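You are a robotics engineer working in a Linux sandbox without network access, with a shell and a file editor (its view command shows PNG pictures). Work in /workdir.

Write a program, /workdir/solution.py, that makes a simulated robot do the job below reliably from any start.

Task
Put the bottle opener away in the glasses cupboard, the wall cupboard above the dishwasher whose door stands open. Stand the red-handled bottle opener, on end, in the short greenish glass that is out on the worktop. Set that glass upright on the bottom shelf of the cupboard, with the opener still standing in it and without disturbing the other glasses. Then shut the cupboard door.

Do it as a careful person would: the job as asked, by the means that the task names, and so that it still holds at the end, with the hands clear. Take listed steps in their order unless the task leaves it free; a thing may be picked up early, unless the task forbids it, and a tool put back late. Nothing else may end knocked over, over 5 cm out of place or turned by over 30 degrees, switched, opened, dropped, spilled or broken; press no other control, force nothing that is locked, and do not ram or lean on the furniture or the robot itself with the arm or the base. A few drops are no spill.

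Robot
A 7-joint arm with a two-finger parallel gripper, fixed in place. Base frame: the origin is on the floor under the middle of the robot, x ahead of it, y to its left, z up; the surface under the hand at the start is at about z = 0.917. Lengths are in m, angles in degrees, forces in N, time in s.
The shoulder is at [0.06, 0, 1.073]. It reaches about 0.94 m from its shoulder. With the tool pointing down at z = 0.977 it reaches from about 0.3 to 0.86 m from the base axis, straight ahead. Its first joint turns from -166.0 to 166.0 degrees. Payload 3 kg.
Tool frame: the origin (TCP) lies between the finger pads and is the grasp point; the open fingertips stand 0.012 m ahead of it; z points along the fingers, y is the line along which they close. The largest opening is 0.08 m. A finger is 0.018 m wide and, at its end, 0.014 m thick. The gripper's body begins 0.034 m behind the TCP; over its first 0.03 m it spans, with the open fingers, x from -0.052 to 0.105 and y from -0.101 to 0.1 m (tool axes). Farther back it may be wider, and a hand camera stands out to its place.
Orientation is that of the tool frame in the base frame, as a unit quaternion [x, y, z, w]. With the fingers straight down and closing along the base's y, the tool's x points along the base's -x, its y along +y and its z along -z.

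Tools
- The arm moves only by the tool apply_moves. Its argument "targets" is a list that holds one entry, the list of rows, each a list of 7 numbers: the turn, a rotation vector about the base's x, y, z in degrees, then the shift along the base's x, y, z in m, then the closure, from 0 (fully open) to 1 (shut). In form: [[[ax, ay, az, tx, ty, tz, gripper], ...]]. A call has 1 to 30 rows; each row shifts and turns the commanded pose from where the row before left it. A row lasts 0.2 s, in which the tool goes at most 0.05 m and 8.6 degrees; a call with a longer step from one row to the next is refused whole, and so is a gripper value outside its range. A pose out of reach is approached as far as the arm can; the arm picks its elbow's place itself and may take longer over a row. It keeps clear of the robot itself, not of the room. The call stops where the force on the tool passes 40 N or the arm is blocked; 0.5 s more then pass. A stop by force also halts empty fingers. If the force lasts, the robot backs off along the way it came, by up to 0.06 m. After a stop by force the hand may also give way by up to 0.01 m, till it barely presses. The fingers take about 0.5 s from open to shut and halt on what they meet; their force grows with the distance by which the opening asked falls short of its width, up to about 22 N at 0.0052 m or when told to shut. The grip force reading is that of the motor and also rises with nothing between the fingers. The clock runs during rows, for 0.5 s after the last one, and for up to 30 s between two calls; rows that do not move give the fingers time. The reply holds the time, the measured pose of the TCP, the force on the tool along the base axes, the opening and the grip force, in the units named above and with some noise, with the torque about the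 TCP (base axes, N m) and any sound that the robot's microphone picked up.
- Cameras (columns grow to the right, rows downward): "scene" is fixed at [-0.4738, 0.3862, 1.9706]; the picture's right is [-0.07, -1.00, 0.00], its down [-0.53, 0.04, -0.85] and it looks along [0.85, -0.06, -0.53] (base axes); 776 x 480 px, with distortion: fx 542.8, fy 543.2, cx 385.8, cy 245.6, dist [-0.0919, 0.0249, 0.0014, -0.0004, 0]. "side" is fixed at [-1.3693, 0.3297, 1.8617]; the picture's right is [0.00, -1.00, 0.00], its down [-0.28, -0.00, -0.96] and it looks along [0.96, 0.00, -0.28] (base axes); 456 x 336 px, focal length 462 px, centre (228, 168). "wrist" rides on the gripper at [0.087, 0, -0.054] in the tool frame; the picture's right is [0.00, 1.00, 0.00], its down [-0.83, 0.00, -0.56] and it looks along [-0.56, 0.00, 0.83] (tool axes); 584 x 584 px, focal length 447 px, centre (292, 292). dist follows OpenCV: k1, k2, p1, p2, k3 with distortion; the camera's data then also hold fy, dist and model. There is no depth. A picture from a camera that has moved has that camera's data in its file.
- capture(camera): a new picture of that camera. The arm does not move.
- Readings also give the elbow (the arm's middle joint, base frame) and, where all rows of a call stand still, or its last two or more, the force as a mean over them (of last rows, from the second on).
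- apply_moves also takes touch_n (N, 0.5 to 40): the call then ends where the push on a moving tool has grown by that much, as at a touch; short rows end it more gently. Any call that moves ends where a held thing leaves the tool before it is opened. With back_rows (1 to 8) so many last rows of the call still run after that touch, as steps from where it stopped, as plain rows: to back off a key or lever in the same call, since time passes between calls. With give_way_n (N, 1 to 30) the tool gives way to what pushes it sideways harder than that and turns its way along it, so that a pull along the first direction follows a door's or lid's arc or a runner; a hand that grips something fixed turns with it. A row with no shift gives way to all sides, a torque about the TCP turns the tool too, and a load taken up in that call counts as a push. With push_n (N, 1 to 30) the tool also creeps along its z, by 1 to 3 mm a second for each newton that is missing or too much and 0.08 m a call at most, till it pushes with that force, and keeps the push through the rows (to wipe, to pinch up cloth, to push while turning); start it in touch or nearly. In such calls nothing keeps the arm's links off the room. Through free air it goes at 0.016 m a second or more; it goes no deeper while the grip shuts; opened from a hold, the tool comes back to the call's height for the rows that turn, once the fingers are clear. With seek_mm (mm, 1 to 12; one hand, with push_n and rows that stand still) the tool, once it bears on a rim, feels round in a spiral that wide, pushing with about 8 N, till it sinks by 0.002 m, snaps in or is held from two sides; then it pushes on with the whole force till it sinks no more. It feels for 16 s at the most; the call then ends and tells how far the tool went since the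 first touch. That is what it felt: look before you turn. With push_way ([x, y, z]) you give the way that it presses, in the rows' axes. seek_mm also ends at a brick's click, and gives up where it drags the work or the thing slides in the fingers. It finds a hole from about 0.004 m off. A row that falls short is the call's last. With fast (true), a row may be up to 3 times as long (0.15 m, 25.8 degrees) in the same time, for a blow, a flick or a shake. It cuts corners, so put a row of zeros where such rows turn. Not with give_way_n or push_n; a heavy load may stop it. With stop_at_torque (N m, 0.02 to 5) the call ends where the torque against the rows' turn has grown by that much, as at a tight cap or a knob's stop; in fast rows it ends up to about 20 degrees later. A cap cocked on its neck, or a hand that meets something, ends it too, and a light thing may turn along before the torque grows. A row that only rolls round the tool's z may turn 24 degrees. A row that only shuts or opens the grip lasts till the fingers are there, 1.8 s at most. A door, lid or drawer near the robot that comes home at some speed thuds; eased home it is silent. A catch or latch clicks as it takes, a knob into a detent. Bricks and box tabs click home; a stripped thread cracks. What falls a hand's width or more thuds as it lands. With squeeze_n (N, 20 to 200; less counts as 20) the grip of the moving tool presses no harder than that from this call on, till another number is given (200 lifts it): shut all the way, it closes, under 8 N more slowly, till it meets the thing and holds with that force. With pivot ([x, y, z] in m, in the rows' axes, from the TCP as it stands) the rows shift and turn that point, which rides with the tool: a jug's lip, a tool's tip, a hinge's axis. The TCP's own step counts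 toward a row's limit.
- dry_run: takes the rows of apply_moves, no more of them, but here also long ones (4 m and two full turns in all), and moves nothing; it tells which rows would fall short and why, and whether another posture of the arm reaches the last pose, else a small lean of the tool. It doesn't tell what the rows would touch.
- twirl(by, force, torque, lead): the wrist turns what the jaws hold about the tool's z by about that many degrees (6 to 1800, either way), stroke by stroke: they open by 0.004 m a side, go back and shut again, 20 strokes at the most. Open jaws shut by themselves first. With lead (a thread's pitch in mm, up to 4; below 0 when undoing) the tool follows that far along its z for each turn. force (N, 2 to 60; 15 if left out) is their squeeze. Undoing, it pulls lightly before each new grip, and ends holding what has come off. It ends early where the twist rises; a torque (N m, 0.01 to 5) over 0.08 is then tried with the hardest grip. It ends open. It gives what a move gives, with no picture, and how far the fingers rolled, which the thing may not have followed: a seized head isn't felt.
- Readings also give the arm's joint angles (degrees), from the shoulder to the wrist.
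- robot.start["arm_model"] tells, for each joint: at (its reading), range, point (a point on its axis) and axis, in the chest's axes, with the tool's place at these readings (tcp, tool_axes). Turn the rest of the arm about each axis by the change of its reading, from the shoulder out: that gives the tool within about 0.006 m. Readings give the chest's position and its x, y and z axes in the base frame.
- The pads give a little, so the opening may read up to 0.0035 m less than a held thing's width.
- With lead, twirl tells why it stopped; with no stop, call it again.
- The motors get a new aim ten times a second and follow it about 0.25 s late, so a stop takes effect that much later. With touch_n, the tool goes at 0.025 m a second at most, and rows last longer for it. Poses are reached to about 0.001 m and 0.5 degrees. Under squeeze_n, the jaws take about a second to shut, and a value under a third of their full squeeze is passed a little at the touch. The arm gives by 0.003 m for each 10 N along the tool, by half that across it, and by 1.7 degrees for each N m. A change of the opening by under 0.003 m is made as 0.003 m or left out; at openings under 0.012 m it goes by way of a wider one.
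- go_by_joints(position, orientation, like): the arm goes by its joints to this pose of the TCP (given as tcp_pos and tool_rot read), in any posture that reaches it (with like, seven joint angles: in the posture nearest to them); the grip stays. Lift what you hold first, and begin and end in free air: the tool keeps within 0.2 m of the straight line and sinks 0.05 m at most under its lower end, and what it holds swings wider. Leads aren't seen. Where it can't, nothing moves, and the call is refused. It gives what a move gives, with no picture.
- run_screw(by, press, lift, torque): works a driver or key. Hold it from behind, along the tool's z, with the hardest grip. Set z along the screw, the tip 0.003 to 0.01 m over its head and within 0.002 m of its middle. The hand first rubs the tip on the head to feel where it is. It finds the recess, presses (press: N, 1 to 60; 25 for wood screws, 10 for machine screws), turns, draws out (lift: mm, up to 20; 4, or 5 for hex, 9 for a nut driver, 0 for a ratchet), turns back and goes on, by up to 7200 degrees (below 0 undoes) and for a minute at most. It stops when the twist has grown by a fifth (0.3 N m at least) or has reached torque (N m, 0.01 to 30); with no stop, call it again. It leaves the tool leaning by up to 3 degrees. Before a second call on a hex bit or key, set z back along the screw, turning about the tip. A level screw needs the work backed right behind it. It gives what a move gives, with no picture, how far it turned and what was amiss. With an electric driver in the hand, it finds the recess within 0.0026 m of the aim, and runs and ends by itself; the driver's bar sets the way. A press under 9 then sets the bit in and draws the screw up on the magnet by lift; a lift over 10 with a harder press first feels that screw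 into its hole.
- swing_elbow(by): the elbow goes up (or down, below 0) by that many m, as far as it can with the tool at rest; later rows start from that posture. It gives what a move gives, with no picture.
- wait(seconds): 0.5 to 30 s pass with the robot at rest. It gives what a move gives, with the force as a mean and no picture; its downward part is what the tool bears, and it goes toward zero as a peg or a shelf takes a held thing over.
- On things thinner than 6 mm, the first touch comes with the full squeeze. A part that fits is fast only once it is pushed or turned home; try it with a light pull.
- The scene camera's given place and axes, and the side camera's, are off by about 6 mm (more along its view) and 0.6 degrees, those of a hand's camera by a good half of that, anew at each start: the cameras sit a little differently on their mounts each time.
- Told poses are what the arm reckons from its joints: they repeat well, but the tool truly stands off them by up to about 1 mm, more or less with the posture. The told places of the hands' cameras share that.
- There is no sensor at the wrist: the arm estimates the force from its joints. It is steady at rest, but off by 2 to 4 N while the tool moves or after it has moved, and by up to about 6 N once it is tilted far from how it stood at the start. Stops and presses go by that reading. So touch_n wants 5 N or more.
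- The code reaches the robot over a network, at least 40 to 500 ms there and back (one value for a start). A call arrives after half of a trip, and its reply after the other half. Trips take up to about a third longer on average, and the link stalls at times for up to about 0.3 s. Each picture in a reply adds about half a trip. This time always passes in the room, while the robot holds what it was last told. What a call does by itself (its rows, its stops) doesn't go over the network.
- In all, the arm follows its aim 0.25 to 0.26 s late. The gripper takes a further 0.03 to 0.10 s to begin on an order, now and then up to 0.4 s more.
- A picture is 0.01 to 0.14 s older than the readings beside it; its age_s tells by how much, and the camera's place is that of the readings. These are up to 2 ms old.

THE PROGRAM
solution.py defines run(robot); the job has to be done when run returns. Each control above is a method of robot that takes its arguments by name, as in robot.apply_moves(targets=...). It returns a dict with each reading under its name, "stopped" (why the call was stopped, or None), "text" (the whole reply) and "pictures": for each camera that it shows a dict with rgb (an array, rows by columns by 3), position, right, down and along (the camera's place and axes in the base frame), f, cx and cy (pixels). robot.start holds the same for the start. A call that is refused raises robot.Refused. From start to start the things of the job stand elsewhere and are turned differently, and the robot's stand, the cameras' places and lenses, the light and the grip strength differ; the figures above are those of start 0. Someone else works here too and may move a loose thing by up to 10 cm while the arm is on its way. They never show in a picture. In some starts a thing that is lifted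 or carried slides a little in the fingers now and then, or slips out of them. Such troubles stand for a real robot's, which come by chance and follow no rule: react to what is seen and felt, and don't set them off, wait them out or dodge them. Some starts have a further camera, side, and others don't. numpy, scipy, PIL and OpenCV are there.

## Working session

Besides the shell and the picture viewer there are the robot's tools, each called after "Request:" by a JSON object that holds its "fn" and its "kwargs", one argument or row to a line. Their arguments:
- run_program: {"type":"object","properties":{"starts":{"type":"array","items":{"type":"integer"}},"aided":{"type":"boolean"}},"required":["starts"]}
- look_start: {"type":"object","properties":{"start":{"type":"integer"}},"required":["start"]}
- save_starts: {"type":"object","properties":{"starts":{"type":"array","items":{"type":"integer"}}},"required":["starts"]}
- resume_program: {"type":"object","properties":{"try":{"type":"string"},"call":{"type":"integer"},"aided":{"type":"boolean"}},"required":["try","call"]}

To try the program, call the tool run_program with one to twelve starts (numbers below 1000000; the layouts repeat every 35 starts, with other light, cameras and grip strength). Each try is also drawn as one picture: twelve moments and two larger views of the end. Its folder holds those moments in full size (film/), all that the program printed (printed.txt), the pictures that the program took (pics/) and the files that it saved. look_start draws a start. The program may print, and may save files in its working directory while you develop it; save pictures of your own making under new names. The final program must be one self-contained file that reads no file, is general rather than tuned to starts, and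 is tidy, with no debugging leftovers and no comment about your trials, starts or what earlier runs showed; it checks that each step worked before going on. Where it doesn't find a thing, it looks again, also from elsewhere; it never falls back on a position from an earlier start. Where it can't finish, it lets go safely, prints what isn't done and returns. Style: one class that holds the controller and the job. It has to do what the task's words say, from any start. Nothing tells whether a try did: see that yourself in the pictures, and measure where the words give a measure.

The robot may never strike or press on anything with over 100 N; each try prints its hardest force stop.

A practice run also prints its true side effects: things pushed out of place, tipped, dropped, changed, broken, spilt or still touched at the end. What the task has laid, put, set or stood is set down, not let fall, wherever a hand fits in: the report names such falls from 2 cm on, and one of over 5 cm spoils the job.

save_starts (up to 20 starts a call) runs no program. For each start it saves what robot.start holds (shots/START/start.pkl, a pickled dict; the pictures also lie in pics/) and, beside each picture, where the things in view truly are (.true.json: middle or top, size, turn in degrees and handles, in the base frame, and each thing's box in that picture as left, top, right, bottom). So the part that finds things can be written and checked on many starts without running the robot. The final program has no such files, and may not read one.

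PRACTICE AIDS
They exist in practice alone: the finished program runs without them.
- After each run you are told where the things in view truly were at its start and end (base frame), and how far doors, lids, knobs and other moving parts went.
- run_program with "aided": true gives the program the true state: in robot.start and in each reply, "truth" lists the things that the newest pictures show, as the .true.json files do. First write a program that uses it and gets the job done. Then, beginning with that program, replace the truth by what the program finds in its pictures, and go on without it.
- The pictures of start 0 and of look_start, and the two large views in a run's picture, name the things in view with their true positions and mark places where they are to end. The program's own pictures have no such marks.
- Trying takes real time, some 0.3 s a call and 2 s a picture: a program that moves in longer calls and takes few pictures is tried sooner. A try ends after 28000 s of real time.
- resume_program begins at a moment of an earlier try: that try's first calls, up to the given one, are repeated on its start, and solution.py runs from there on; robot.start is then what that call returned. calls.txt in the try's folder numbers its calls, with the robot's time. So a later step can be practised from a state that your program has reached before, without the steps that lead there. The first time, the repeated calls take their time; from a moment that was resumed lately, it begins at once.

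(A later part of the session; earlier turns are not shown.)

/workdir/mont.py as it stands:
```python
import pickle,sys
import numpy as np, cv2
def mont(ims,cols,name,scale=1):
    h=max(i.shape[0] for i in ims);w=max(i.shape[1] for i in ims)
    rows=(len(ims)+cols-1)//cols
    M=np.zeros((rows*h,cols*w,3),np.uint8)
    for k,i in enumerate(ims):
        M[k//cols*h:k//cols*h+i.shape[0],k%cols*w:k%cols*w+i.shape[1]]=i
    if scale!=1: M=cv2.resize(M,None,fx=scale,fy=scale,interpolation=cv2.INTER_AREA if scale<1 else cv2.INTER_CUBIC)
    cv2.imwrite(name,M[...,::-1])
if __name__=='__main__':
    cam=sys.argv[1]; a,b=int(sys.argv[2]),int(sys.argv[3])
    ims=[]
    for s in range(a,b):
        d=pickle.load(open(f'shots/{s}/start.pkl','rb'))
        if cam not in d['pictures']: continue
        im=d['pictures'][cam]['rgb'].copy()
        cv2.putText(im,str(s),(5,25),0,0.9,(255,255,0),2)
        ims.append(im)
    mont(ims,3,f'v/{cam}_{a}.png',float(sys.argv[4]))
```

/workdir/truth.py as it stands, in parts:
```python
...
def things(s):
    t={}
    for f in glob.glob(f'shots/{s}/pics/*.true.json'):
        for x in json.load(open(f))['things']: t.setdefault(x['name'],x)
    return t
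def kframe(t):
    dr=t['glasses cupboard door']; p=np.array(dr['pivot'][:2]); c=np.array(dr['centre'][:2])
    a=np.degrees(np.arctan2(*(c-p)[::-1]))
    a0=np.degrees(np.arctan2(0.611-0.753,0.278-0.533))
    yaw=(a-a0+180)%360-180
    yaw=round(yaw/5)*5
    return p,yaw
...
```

```bash
cd /workdir; python3 - <<'E'
import pickle,cv2
from mont import mont
def crop(s,cam,x0,y0,x1,y1,k):
    d=pickle.load(open(f'shots/{s}/start.pkl','rb'))
    im=d['pictures'][cam]['rgb'][y0:y1,x0:x1]
    im=(255*(im/255.)**0.7).astype('uint8')
    return cv2.resize(im,None,fx=k,fy=k,interpolation=cv2.INTER_CUBIC)
mont([crop(6,'scene',470,140,630,330,3),crop(1,'scene',130,250,290,420,3),crop(7,'scene',310,150,470,320,3),crop(4,'scene',360,130,520,310,3),crop(7,'side',190,70,290,190,4.8),crop(3,'wrist',140,190,300,330,3)],3,'v/hand.png')
E
```

```text
(no output)
```

View /workdir/v/hand.png

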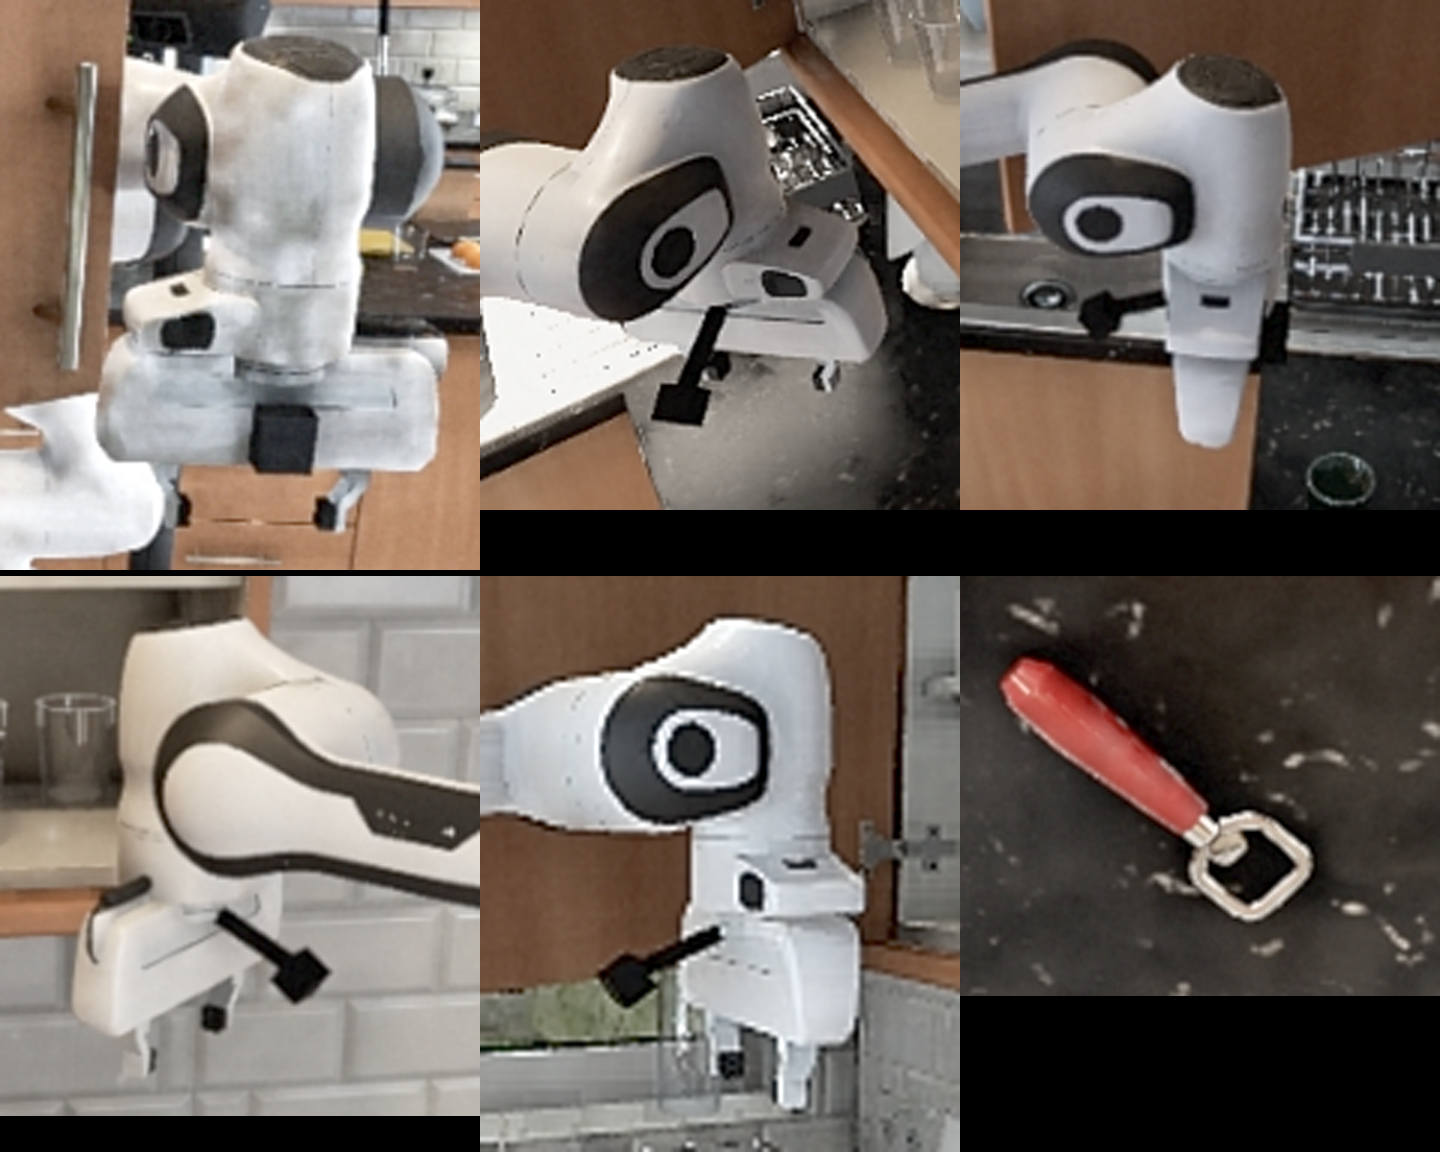

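```bash
cd /workdir
cat > wire.py <<'E'
from truth import *
import cv2
from mont import mont
def KT(s):
    p,yaw=kframe(things(s)); c,sn=np.cos(np.radians(yaw)),np.sin(np.radians(yaw))
    T=np.eye(4);T[:2,:2]=[[c,-sn],[sn,c]];T[:2,3]=p;return T
def proj(pic,P):
    d=np.asarray(P,float)-pic['position'];z=d@pic['along'];x=d@pic['right']/z;y=d@pic['down']/z
    r2=x*x+y*y
    if 'dist' in pic:
        k1,k2,p1,p2,k3=pic['dist'];g=1+k1*r2+k2*r2**2+k3*r2**3
        x,y=x*g+2*p1*x*y+p2*(r2+2*x*x),y*g+p1*(r2+2*y*y)+2*p2*x*y
    uv=np.stack([pic['f']*x+pic['cx'],pic.get('fy',pic['f'])*y+pic['cy']],-1)
    uv[(z<0.03)|(r2>1.5)]=np.nan
    return uv
def boxlines(lo,hi):
    L=[]
    for a in range(3):
        b,c=[i for i in range(3) if i!=a]
        for u in (lo[b],hi[b]):
            for v in (lo[c],hi[c]):
                p=np.zeros(3);p[b]=u;p[c]=v;q=p.copy();p[a]=lo[a];q[a]=hi[a];L.append((p,q))
    return L
def draw(im,pic,T,L,col,k=1,n=60):
    for p,q in L:
        P=np.linspace(p,q,n)@T[:3,:3].T+T[:3,3]
        for u in proj(pic,P):
            if np.isfinite(u).all(): cv2.circle(im,tuple(np.round(u*k-0.5).astype(int)),0,col,-1)
def load(s,cam): return pickle.load(open(f'shots/{s}/start.pkl','rb'))['pictures'].get(cam)
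E
python3 - <<'E'
from wire import *
ims=[]
a=np.radians(-62);Rd=np.eye(4);Rd[:2,:2]=[[np.cos(a),-np.sin(a)],[np.sin(a),np.cos(a)]]
for s,cam in [(0,'scene'),(14,'scene'),(13,'scene'),(3,'scene')]:
    pic=load(s,cam);T=KT(s);k=1.25
    im=cv2.resize((255*(pic['rgb']/255.)**0.75).astype('uint8'),None,fx=k,fy=k,interpolation=cv2.INTER_CUBIC)
    draw(im,pic,T,boxlines([.011,-.584,1.346],[.30,.002,2.064]),(0,255,0),k,150)
    draw(im,pic,T,boxlines([.0415,-.566,1.364],[.2845,-.016,1.6]),(0,255,255),k,100)
    draw(im,pic,T@Rd,boxlines([-.009,-.58,1.347],[.009,0,2.063]),(255,255,0),k,150)
    draw(im,pic,T,boxlines([-.30,-1.5,.91],[.30,.8,.91]),(255,0,255),k,300)
    ims.append(im)
mont(ims,2,'v/a.png')
E
```

```text
(no output)
```

View /workdir/v/a.png

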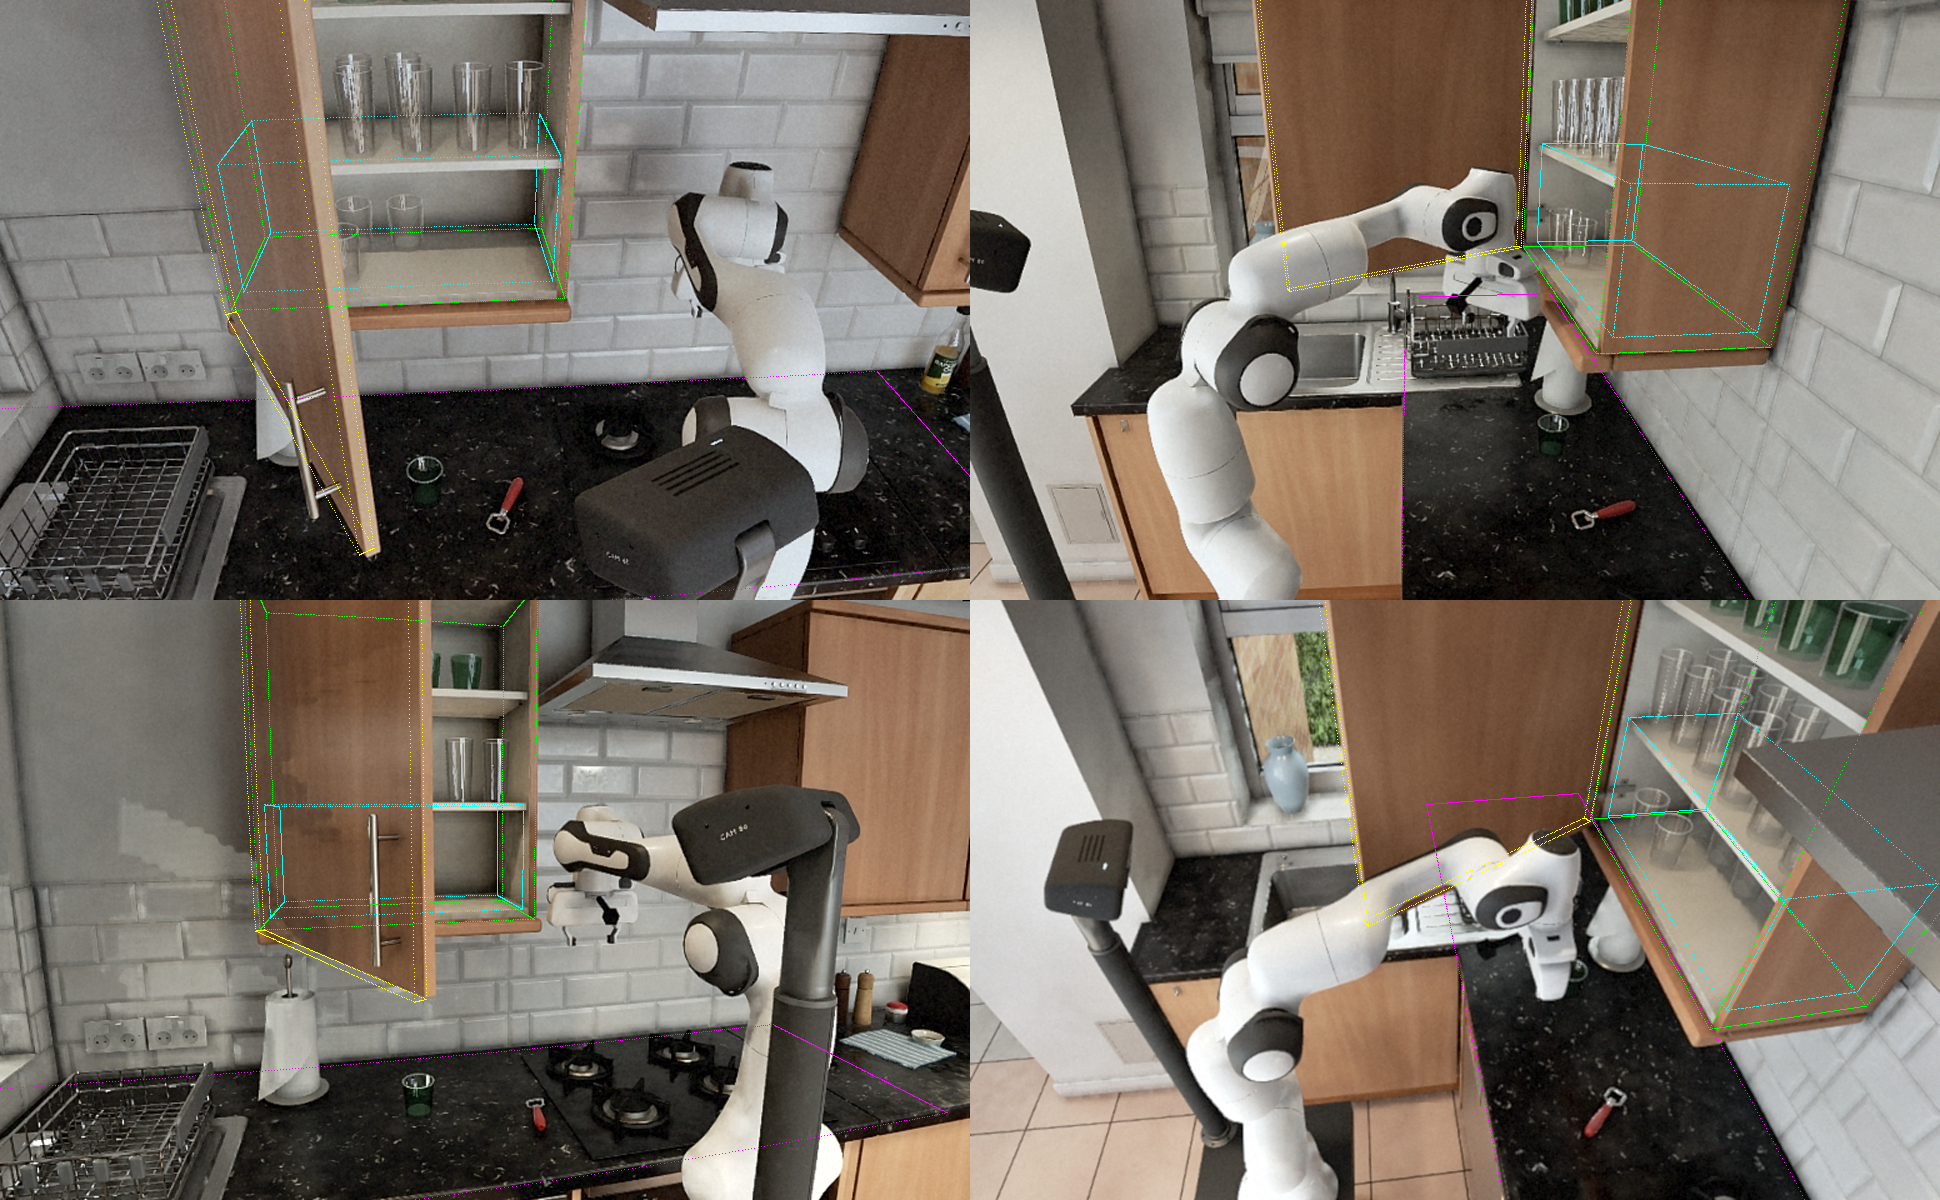

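```bash
cd /workdir; cat > solution.py <<'E'
import numpy as np, os, time, pickle
from scipy.spatial.transform import Rotation as Rot
def fk(q):
    q=np.radians([q[0],q[1],q[2],-q[3],q[4],180-q[5],q[6]+180])
    A=[0,0,0,.0825,-.0825,0,.088];D=[0,0,.316,0,.384,0,0.207];AL=np.radians([0,-90,90,90,-90,90,90])
    T=np.eye(4);T[:3,3]=[.06,0,1.073]
    for a,d,al,t in zip(A,D,AL,q):
        c,s,ca,sa=np.cos(t),np.sin(t),np.cos(al),np.sin(al)
        T=T@np.array([[c,-s,0,a],[s*ca,c*ca,-sa,-d*sa],[s*sa,c*sa,ca,d*ca],[0,0,0,1]])
    return T
def run(robot):
    print(os.getcwd(),os.listdir('.'),os.cpu_count(),os.path.exists('/workdir/truth.py'),[m for m in dir(robot) if m[0]!='_'])
    t=time.time();a=np.random.rand(1000000);[np.sqrt(a) for _ in range(100)];print('bench',time.time()-t)
    log=[]
    def go(q,pic=True):
        T=fk(q)
        try:
            r=robot.go_by_joints(position=T[:3,3].tolist(),orientation=Rot.from_matrix(T[:3,:3]).as_quat().tolist(),like=list(map(float,q)))
        except robot.Refused as e:
            print('refused',q,e);return
        print(q,T[:3,3].round(4),'->',r['time'],r['joint angles'],r['tcp_pos'],r['force'],r['stopped'])
        if pic:
            c=robot.capture(camera='wrist');log.append(c)
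        return r
    print(fk(robot.start['joint angles']))
    r=go([8,-40,4,130,0,90,13]);print(r['text'])
    go([0,-50,0,140,0,70,0])
    go([0,-55,0,125,0,40,0])
    go([0,-60,0,120,0,10,0])
    go([0,-60,0,120,0,30,-90])
    go([0,-60,0,120,0,30,-180])
    go([15,-60,0,120,0,20,-180])
    go([-15,-60,0,120,0,20,-180])
    go([-15,-62,0,120,0,20,-180],False)
    go([-15,-62,0,120,0,20,-179.5],False)
    go([-30,-60,0,120,-20,0,-150])
    go([0,-45,0,145,0,-20,-180])
    r=robot.apply_moves(targets=[[[0,0,0,0.02,0,0,0]]*3]);print(r['text'],r.keys(),r['pictures'].keys())
    r=robot.apply_moves(targets=[[[0,0,0,0.0,0.02,0,0]]*3]);print(r['text'])
    r=robot.apply_moves(targets=[[[0,0,0,0.0,0,0,1]]*1]);print(r['text'])
    print(robot.dry_run(targets=[[[0,0,0,0.3,0,0,1]]*3])['text'])
    print(robot.wait(seconds=1)['text'])
    log.append(robot.capture(camera='wrist'))
    print(log[-1].keys())
    pickle.dump(log,open('log.pkl','wb'))
E
```

```text
(no output)
```

Request:
{"fn": "run_program", "kwargs": {
  "starts": [9],
  "aided": true
}}

```text
start 9: the program ran to its end; ended at 23 s after 26 calls; force stops 0; side effects: none; picture: runs/003_start9/film.png
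truly, at the start (base frame, m): bottle opener middle [0.552, -0.071, 0.922], turned 164.0 degrees; green glass middle [0.584, 0.206, 0.95], turned 139.0 degrees; glasses cupboard bottom shelf top [0.846, 0.212, 1.364], turned -90.0 degrees; glasses cupboard door middle [0.428, 0.361, 1.705], turned to 62.0 degrees (shut 0.0, open 105.0); water glass middle [0.775, 0.192, 1.412], turned -75.0 degrees; water glass middle [0.77, 0.289, 1.412], turned -82.0 degrees; water glass middle [0.9, 0.18, 1.412], turned -90.0 degrees; water glass middle [0.9, 0.28, 1.412], turned -90.0 degrees; tall glass middle [0.77, 0.077, 1.67], turned -88.0 degrees; tall glass middle [0.771, 0.17, 1.67], turned -81.0 degrees; tall glass middle [0.772, -0.008, 1.67], turned -99.0 degrees; tall glass middle [0.772, 0.265, 1.67], turned -89.0 degrees
truly, at the end (base frame, m): bottle opener middle [0.552, -0.071, 0.922], turned 164.0 degrees; green glass middle [0.584, 0.206, 0.95], turned 139.0 degrees; glasses cupboard bottom shelf top [0.846, 0.212, 1.364], turned -90.0 degrees; glasses cupboard door middle [0.428, 0.361, 1.705], turned to 62.0 degrees (shut 0.0, open 105.0); water glass middle [0.775, 0.192, 1.412], turned -75.0 degrees; tall glass middle [0.77, 0.077, 1.67], turned -88.0 degrees; tall glass middle [0.772, -0.008, 1.67], turned -99.0 degrees; tall glass middle [0.771, 0.17, 1.67], turned -81.0 degrees; water glass middle [0.77, 0.289, 1.412], turned -82.0 degrees; tall glass middle [0.772, 0.265, 1.67], turned -89.0 degrees; water glass middle [0.9, 0.08, 1.412], turned -90.0 degrees; tall glass middle [0.86, 0.19, 1.67], turned -99.0 degrees; water glass middle [0.9, 0.18, 1.412], turned -90.0 degrees; tall glass middle [0.772, 0.361, 1.67], turned -90.0 degrees;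 tall glass middle [0.86, 0.272, 1.67], turned -90.0 degrees; water glass middle [0.9, 0.28, 1.412], turned -90.0 degrees
truly, parts that move: glasses cupboard door turns from 0 (shut) to 105 (open) degrees: 62 at the start, 62 to 62 on the way, 62 at the end
there; nothing moved
refused [-15, -62, 0, 120, 0, 20, -179.5] it found no way there; nothing moved
refused [-30, -60, 0, 120, -20, 0, -150] it found no way there; nothing moved
[0, -45, 0, 145, 0, -20, -180] [ 0.476 -0.     1.492] -> 17.6 [0.0, -44.9, -0.1, 145.0, -0.2, -20.2, -180.0] [0.4762, -0.0003, 1.4916] [-3.4, -3.6, -3.0] None
time: 19.0
tcp_pos: [0.5355, -0.0003, 1.4926]
tool_rot: [0.643, 0.001, 0.766, 0.001]
force: [-4.8, -3.4, -3.9]
ft_torque: [0.15, -0.54, 0.49]
width: 0.0799
finger_force: 0.1
joint angles: [-0.9, -33.5, 0.3, 137.4, -1.5, -24.0, -178.5]
elbow: [-0.0461, 0.0022, 1.3821]
joints allow a turn about the tool's z of: [360.0, -90.0]
chest position: [-0.0001, 0.0, 1.0731]
chest axes: [[1.0, 0.0, 0.0001], [0.0, 1.0, 0.0], [-0.0001, 0.0, 1.0]] dict_keys(['stopped', 'text', 'time', 'tcp_pos', 'tool_rot', 'force', 'ft_torque', 'width', 'finger_force', 'joint angles', 'elbow', "joints allow a turn about the tool's z of", 'chest position', 'chest axes', 'truth', 'pictures']) dict_keys([])
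time: 20.2
tcp_pos: [0.5362, 0.0596, 1.4918]
tool_rot: [0.643, 0.0, 0.766, 0.0]
force: [-3.8, -3.2, -3.2]
ft_torque: [0.06, -0.66, 0.43]
width: 0.0799
finger_force: 0.2
joint angles: [-13.5, -34.5, 17.3, 136.7, 6.6, -23.3, -176.8]
elbow: [-0.045, 0.0502, 1.3781]
joints allow a turn about the tool's z of: [350.0, -100.0]
chest position: [0.0, 0.0, 1.0731]
chest axes: [[1.0, 0.0, 0.0], [0.0, 1.0, 0.0001], [0.0, -0.0001, 1.0]]
time: 21.4
tcp_pos: [0.5364, 0.0598, 1.4919]
tool_rot: [0.643, 0.0, 0.766, 0.001]
force: [-4.0, -3.2, -3.6]
mean force: [-3.91, -3.22, -3.66]
ft_torque: [0.11, -0.73, 0.53]
width: 0.0
finger_force: 30.2
joint angles: [-13.4, -34.5, 17.2, 136.6, 6.6, -23.2, -176.8]
elbow: [-0.045, 0.0502, 1.3781]
joints allow a turn about the tool's z of: [350.0, -100.0]
chest position: [0.0, 0.0, 1.0731]
chest axes: [[1.0, 0.0, 0.0], [0.0, 1.0, 0.0], [0.0, 0.0, 1.0]]
would fall short: row 2, 3 (row 2: the arm is stretched; short by 0.235 m and 0.0 degrees; no clear posture reaches the last pose from here)
time: 23.1
tcp_pos: [0.5364, 0.0599, 1.4919]
tool_rot: [0.643, 0.0, 0.766, 0.001]
force: [-4.0, -3.2, -3.7]
mean force: [-3.94, -3.21, -3.65]
ft_torque: [0.11, -0.72, 0.54]
width: 0.0
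finger_force: 30.4
joint angles: [-13.4, -34.5, 17.2, 136.6, 6.6, -23.2, -176.8]
elbow: [-0.045, 0.0502, 1.3781]
chest position: [0.0, 0.0, 1.0731]
chest axes: [[1.0, 0.0, 0.0], [0.0, 1.0, 0.0], [0.0, 0.0, 1.0]]
dict_keys(['stopped', 'text', 'taken', 'truth', 'pictures'])
```

```bash
cd /workdir; ls runs runs/003_start9 runs/003_start9/pics | head -50; head -36 runs/003_start9/printed.txt | cut -c1-400; cut -c1-150 runs/003_start9/calls.txt | head -12
```

```text
runs:
003_start9

runs/003_start9:
calls.txt
film
film.png
log.pkl
pics
printed.txt
solution.py

runs/003_start9/pics:
000_scene.json
000_scene.png
000_side.json
000_side.png
000_wrist.json
000_wrist.png
002_wrist.json
002_wrist.png
004_wrist.json
004_wrist.png
007_wrist.json
007_wrist.png
009_wrist.json
009_wrist.png
011_wrist.json
011_wrist.png
014_wrist.json
014_wrist.png
016_wrist.json
016_wrist.png
022_wrist.json
022_wrist.png
029_wrist.json
029_wrist.png
/workdir/runs/003_start9 ['.link', 'solution.py', 'printed.txt', 'pics'] 2 True ['Refused', 'start']
bench 0.7925190925598145
[[-9.99999956e-01 -2.60085546e-04 -1.40973003e-04  5.59724706e-01]
 [-2.59990611e-04  9.99999740e-01 -6.73024365e-04  1.15760984e-01]
 [ 1.41148010e-04 -6.72987684e-04 -9.99999764e-01  1.30617905e+00]
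 [ 0.00000000e+00  0.00000000e+00  0.00000000e+00  1.00000000e+00]]
[8, -40, 4, 130, 0, 90, 13] [0.3846 0.0713 1.243 ] -> 2.7 [8.2, -40.2, 3.8, 130.2, 0.0, 89.8, 13.0] [0.3838, 0.0712, 1.2431] [-0.4, -2.0, -0.1] None
time: 2.7
tcp_pos: [0.3838, 0.0712, 1.2431]
tool_rot: [0.017, 1.0, -0.02, 0.006]
force: [-0.4, -2.0, -0.1]
ft_torque: [0.25, -0.13, 0.0]
width: 0.0799
finger_force: 0.1
joint angles: [8.2, -40.2, 3.8, 130.2, 0.0, 89.8, 13.0]
elbow: [-0.0812, -0.0148, 1.367]
chest position: [-0.0002, 0.0, 1.0731]
chest axes: [[1.0, 0.0, 0.0001], [0.0, 1.0, 0.0], [-0.0001, 0.0, 1.0]]
[0, -50, 0, 140, 0, 70, 0] [ 0.4085 -0.      1.2574] -> 4.1 [0.0, -50.0, 0.1, 139.9, -0.1, 70.1, 0.1] [0.4085, 0.0006, 1.2577] [-3.3, -1.6, -0.9] None
[0, -55, 0, 125, 0, 40, 0] [ 0.4057 -0.      1.5426] -> 5.8 [0.0, -54.9, 0.0, 124.8, -0.1, 40.2, 0.0] [0.4057, -0.0003, 1.543] [-2.8, -1.4, -1.9] None
[0, -60, 0, 120, 0, 10, 0] [ 0.2833 -0.      1.7194] -> 7.5 [-0.1, -60.0, 0.1, 119.9, -0.1, 10.3, 0.1] [0.2832, 0.0004, 1.7195] [-2.3, -1.9, -3.9] None
[0, -60, 0, 120, 0, 30, -90] [ 0.3259 -0.      1.6539] -> 10.6 [1.5, -60.0, -0.5, 120.0, -2.4, 30.0, -88.4] [0.3261, 0.0002, 1.6539] [-3.2, -2.7, -2.3] None
[0, -60, 0, 120, 0, 30, -180] [ 0.3259 -0.      1.6539] -> 13.8 [2.8, -60.0, -1.0, 120.0, -4.3, 30.0, -177.2] [0.3257, -0.0003, 1.6541] [-4.2, -1.9, -3.4] None
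[15, -60, 0, 120, 0, 20, -180] [0.299  0.064  1.6885] -> 15.1 [16.5, -60.0, -0.6, 119.9, -4.0, 20.3, -177.2] [0.2989, 0.0645, 1.6885] [-3.7, -4.1, -2.8] None
refused [-15, -60, 0, 120, 0, 20, -180] it found no way there; nothing moved
refused [-15, -62, 0, 120, 0, 20, -180] it found no way there; nothing moved
refused [-15, -62, 0, 120, 0, 20, -179.5] it found no way there; nothing moved
refused [-30, -60, 0, 120, -20, 0, -150] it found no way there; nothing moved
[0, -45, 0, 145, 0, -20, -180] [ 0.476 -0.     1.492] -> 17.6 [0.0, -44.9, -0.1, 145.0, -0.2, -20.2, -180.0] [0.4762, -0.0003, 1.4916] [-3.4, -3.6, -3.0] None
time: 19.0
tcp_pos: [0.5355, -0.0003, 1.4926]
tool_rot: [0.643, 0.001, 0.766, 0.001]
force: [-4.8, -3.4, -3.9]
ft_torque: [0.15, -0.54, 0.49]
width: 0.0799
finger_force: 0.1
1 2.7 s go_by_joints
2 2.8 s capture
3 4.1 s go_by_joints
4 4.2 s capture
5 5.8 s go_by_joints
6 5.9 s capture
7 7.5 s go_by_joints
8 7.6 s capture
9 10.6 s go_by_joints
10 10.8 s capture
11 13.8 s go_by_joints
12 13.9 s capture
```

```bash
cd /workdir
python3 - <<'E'
from wire import *
L=pickle.load(open('runs/003_start9/log.pkl','rb'))
ims=[l['pictures']['wrist']['rgb'] for l in L]
mont([ims[i] for i in (1,2,3,5,7,8)],3,'v/a.png')
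E
```

```text
(no output)
```

View /workdir/v/a.png

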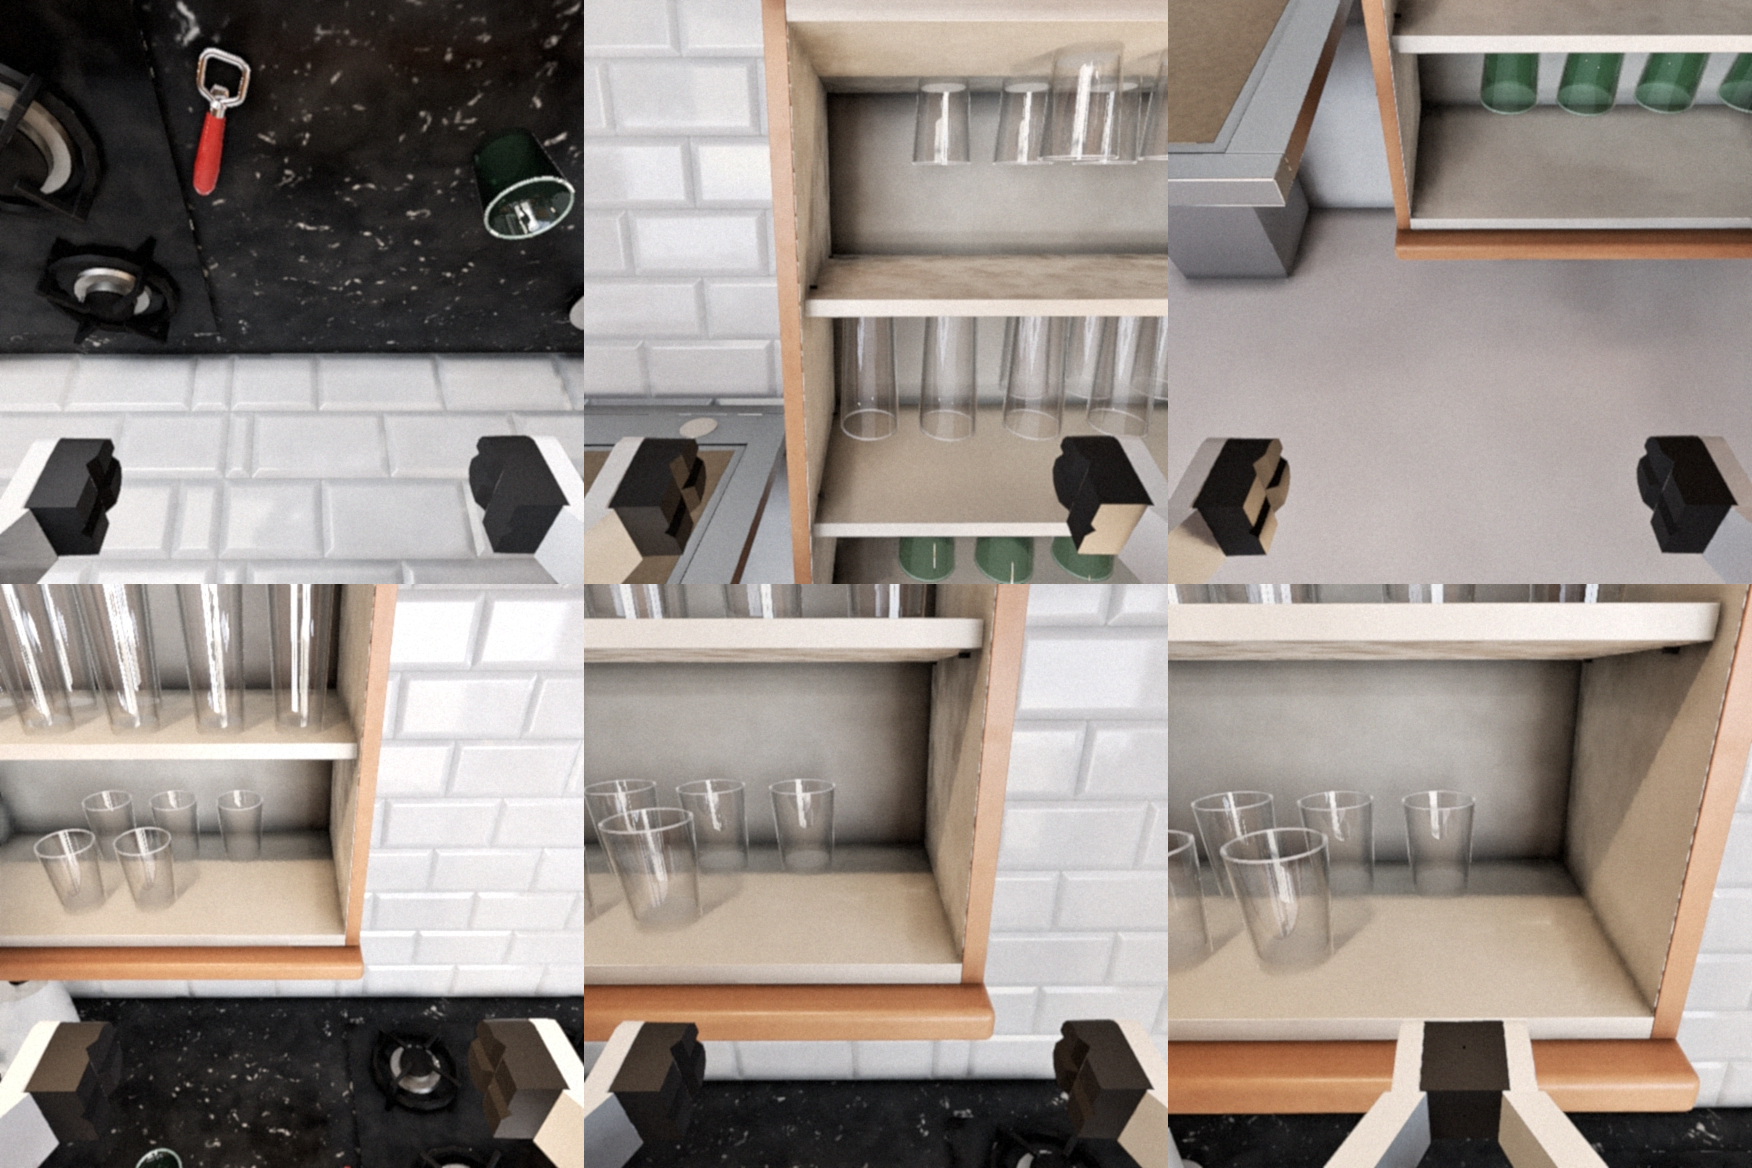

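```bash
cd /workdir; cat >> wire.py <<'E'
def ray(pic,uv):
    x=(uv[0]-pic['cx'])/pic['f'];y=(uv[1]-pic['cy'])/pic.get('fy',pic['f'])
    if 'dist' in pic:
        x,y=cv2.undistortPoints(np.array([[[x,y]]],float),np.eye(3),np.array(pic['dist'])).ravel()
    d=x*pic['right']+y*pic['down']+pic['along'];return pic['position'],d/np.linalg.norm(d)
def tri(obs):
    A=np.zeros((3,3));b=np.zeros(3);R=[]
    for pic,uv,T in obs:
        o,d=ray(pic,uv);Ti=np.linalg.inv(T);o=Ti[:3,:3]@o+Ti[:3,3];d=Ti[:3,:3]@d
        M=np.eye(3)-np.outer(d,d);A+=M;b+=M@o;R.append((M,o))
    p=np.linalg.solve(A,b);return p.round(4),[round(float(np.linalg.norm(M@(p-o))),4) for M,o in R]
E
python3 - <<'E'
from wire import *
L=[l['pictures']['wrist'] for l in pickle.load(open('runs/003_start9/log.pkl','rb'))]
T=KT(9)
for n,o in dict(A={7:(378,380),8:(487,433),5:(346,351),2:(202,21)},B={7:(400,401),8:(509,455),5:(360,362)},C={7:(397,63),8:(547,56),5:(356,173),2:(222,299)},D={7:(341,261),8:(395,274),5:(330,246),2:(245,92)},
  Ptop={7:(409,422),8:(530,489),5:(364,376)},Pbot={7:(407,454),8:(525,521),5:(361,394)},G={7:(63,235),8:(107,260),5:(143,254)}).items():
    print(n,tri([(L[k],uv,T) for k,uv in o.items()]))
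# scene montage coords (scale .8)
def sc(s,x,y,base=False):
    k=s%12; return (load(s,'scene'),((x-k%3*620.8)/.8,(y-k//3*384)/.8),np.eye(4) if base else KT(s))
print('hood front left top',tri([sc(1,769,110),sc(3,490,481),sc(7,1041,839),sc(9,424,1172),sc(10,1036,1205),sc(12,500,102),sc(17,1676,421),sc(20,1052,833)]))
print('hood front right',tri([sc(2,1781,18),sc(5,1787,397),sc(13,1163,55),sc(16,1167,397),sc(18,457,853)]))
print('right cupboard front left bottom',tri([sc(2,1733,155),sc(5,1742,538),sc(16,1110,532),sc(18,440,950)]))
print('post foot',tri([sc(3,160,727,1),sc(7,771,1075,1),sc(8,1408,1145,1),sc(9,180,1470,1),sc(12,202,328,1),sc(22,810,1497,1)]))
print('post collar',tri([sc(3,95,612,1),sc(7,722,930,1),sc(8,1334,1000,1),sc(9,141,1330,1),sc(13,1137,262,1),sc(5,1764,640,1),sc(15,96,612,1),sc(16,1152,690,1)]))
print('head',tri([sc(3,76,555,1),sc(7,709,889,1),sc(8,1324,946,1),sc(9,133,1280,1),sc(13,1107,150,1),sc(5,1750,568,1),sc(15,82,550,1),sc(16,1145,622,1),sc(0,445,330,1)]))
print('roll top',tri([sc(2,1405,218),sc(5,1412,590),sc(13,805,228),sc(16,783,607),sc(6,729,1053)]))
E
```

```text
A (array([ 0.0093, -0.5696,  1.3666]), [0.0005, 0.001, 0.0007, 0.0009])
B (array([ 0.0142, -0.5898,  1.3431]), [0.0005, 0.0009, 0.0005])
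C (array([ 0.0325, -0.5676,  1.5836]), [0.0009, 0.0011, 0.0011, 0.0009])
D (array([ 0.2792, -0.5672,  1.3667]), [0.0038, 0.0015, 0.0009, 0.0016])
Ptop (array([-0.0126, -0.5908,  1.3438]), [0.0003, 0.0006, 0.0004])
Pbot (array([-0.0194, -0.5893,  1.3209]), [0.001, 0.0015, 0.0012])
G (array([ 0.0964, -0.3076,  1.4536]), [0.0006, 0.0007, 0.0011])
hood front left top (array([-0.3216, -0.9706,  1.9533]), [0.1165, 0.0945, 0.0798, 0.0693, 0.0443, 0.1599, 0.0313, 0.1657])
hood front right (array([-0.1857, -1.2065,  1.8589]), [0.0085, 0.0083, 0.005, 0.0058, 0.0097])
right cupboard front left bottom (array([-0.0568, -1.2224,  1.3431]), [0.0061, 0.0217, 0.0069, 0.011])
post foot (array([-0.1466,  0.1059,  0.8038]), [0.0231, 0.0788, 0.0071, 0.0233, 0.0311, 0.03])
post collar (array([-0.1601,  0.1692,  1.4054]), [0.0227, 0.0159, 0.0086, 0.0094, 0.0052, 0.0151, 0.0263, 0.0206])
head (array([-0.1292,  0.1819,  1.5601]), [0.0053, 0.0255, 0.0138, 0.0226, 0.0163, 0.0026, 0.0141, 0.0052, 0.014])
roll top (array([-0.6881,  0.028 ,  1.5654]), [0.0903, 0.0338, 0.1989, 0.1506, 0.2528])
```

```bash
cd /workdir
python3 - <<'E'
from wire import *
pics=[(load(s,c),KT(s)) for s in range(40) for c in('scene','side') if load(s,c) is not None]
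def ortho(fn,us,vs,sel):
    U,V=np.meshgrid(us,vs);P=fn(U,V).reshape(-1,3);S=[]
    for pic,T in pics:
        c=np.linalg.inv(T)@np.r_[pic['position'],1]
        if not sel(c): continue
        uv=proj(pic,P@T[:3,:3].T+T[:3,3]).reshape(*U.shape,2).astype('f4')-0.5
        uv[np.isnan(uv)]=-9
        S.append(cv2.remap(pic['rgb'].astype('f4'),uv[...,0],uv[...,1],cv2.INTER_LINEAR,borderValue=(np.nan,)*3).astype('f2'))
    M=np.nan_to_num(np.nanmedian(np.array(S),0)).astype('f4');M=np.ascontiguousarray((255*(M/255)**.7).astype('uint8'))
    for u in np.arange(-3,3,.2):
        i=np.argmin(abs(us-u))
        if abs(us[i]-u)<.004: M[:8,i]=M[10::20,i]=(0,255,0);cv2.putText(M,'%.1f'%u,(i-12,20),0,.4,(0,255,0))
    for v in np.arange(-3,3,.2):
        i=np.argmin(abs(vs-v))
        if abs(vs[i]-v)<.004: M[i,:8]=M[i,10::20]=(0,255,0);cv2.putText(M,'%.1f'%v,(10,i+4),0,.4,(0,255,0))
    return M
import warnings;warnings.simplefilter('ignore')
d=.004
a=ortho(lambda U,V:np.stack([V,U,0*U+.91],-1),np.arange(1,-1.8,-d),np.arange(.4,-1.6,-d),lambda c:True)
b=ortho(lambda U,V:np.stack([0*U-.0,U,V],-1),np.arange(1,-1.8,-d),np.arange(2.3,.3,-d),lambda c:c[0]<-.7)
c=ortho(lambda U,V:np.stack([U,0*U+.27,V],-1),np.arange(-2.2,.6,d),np.arange(2.,0,-d),lambda c:c[1]<-.7)
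e=ortho(lambda U,V:np.stack([0*U-.186,U,V],-1),np.arange(1,-1.8,-d),np.arange(2.3,.3,-d),lambda c:c[0]<-.7)
mont([a,b,c,e],2,'v/a.png')
E
```

```text
(no output)
```

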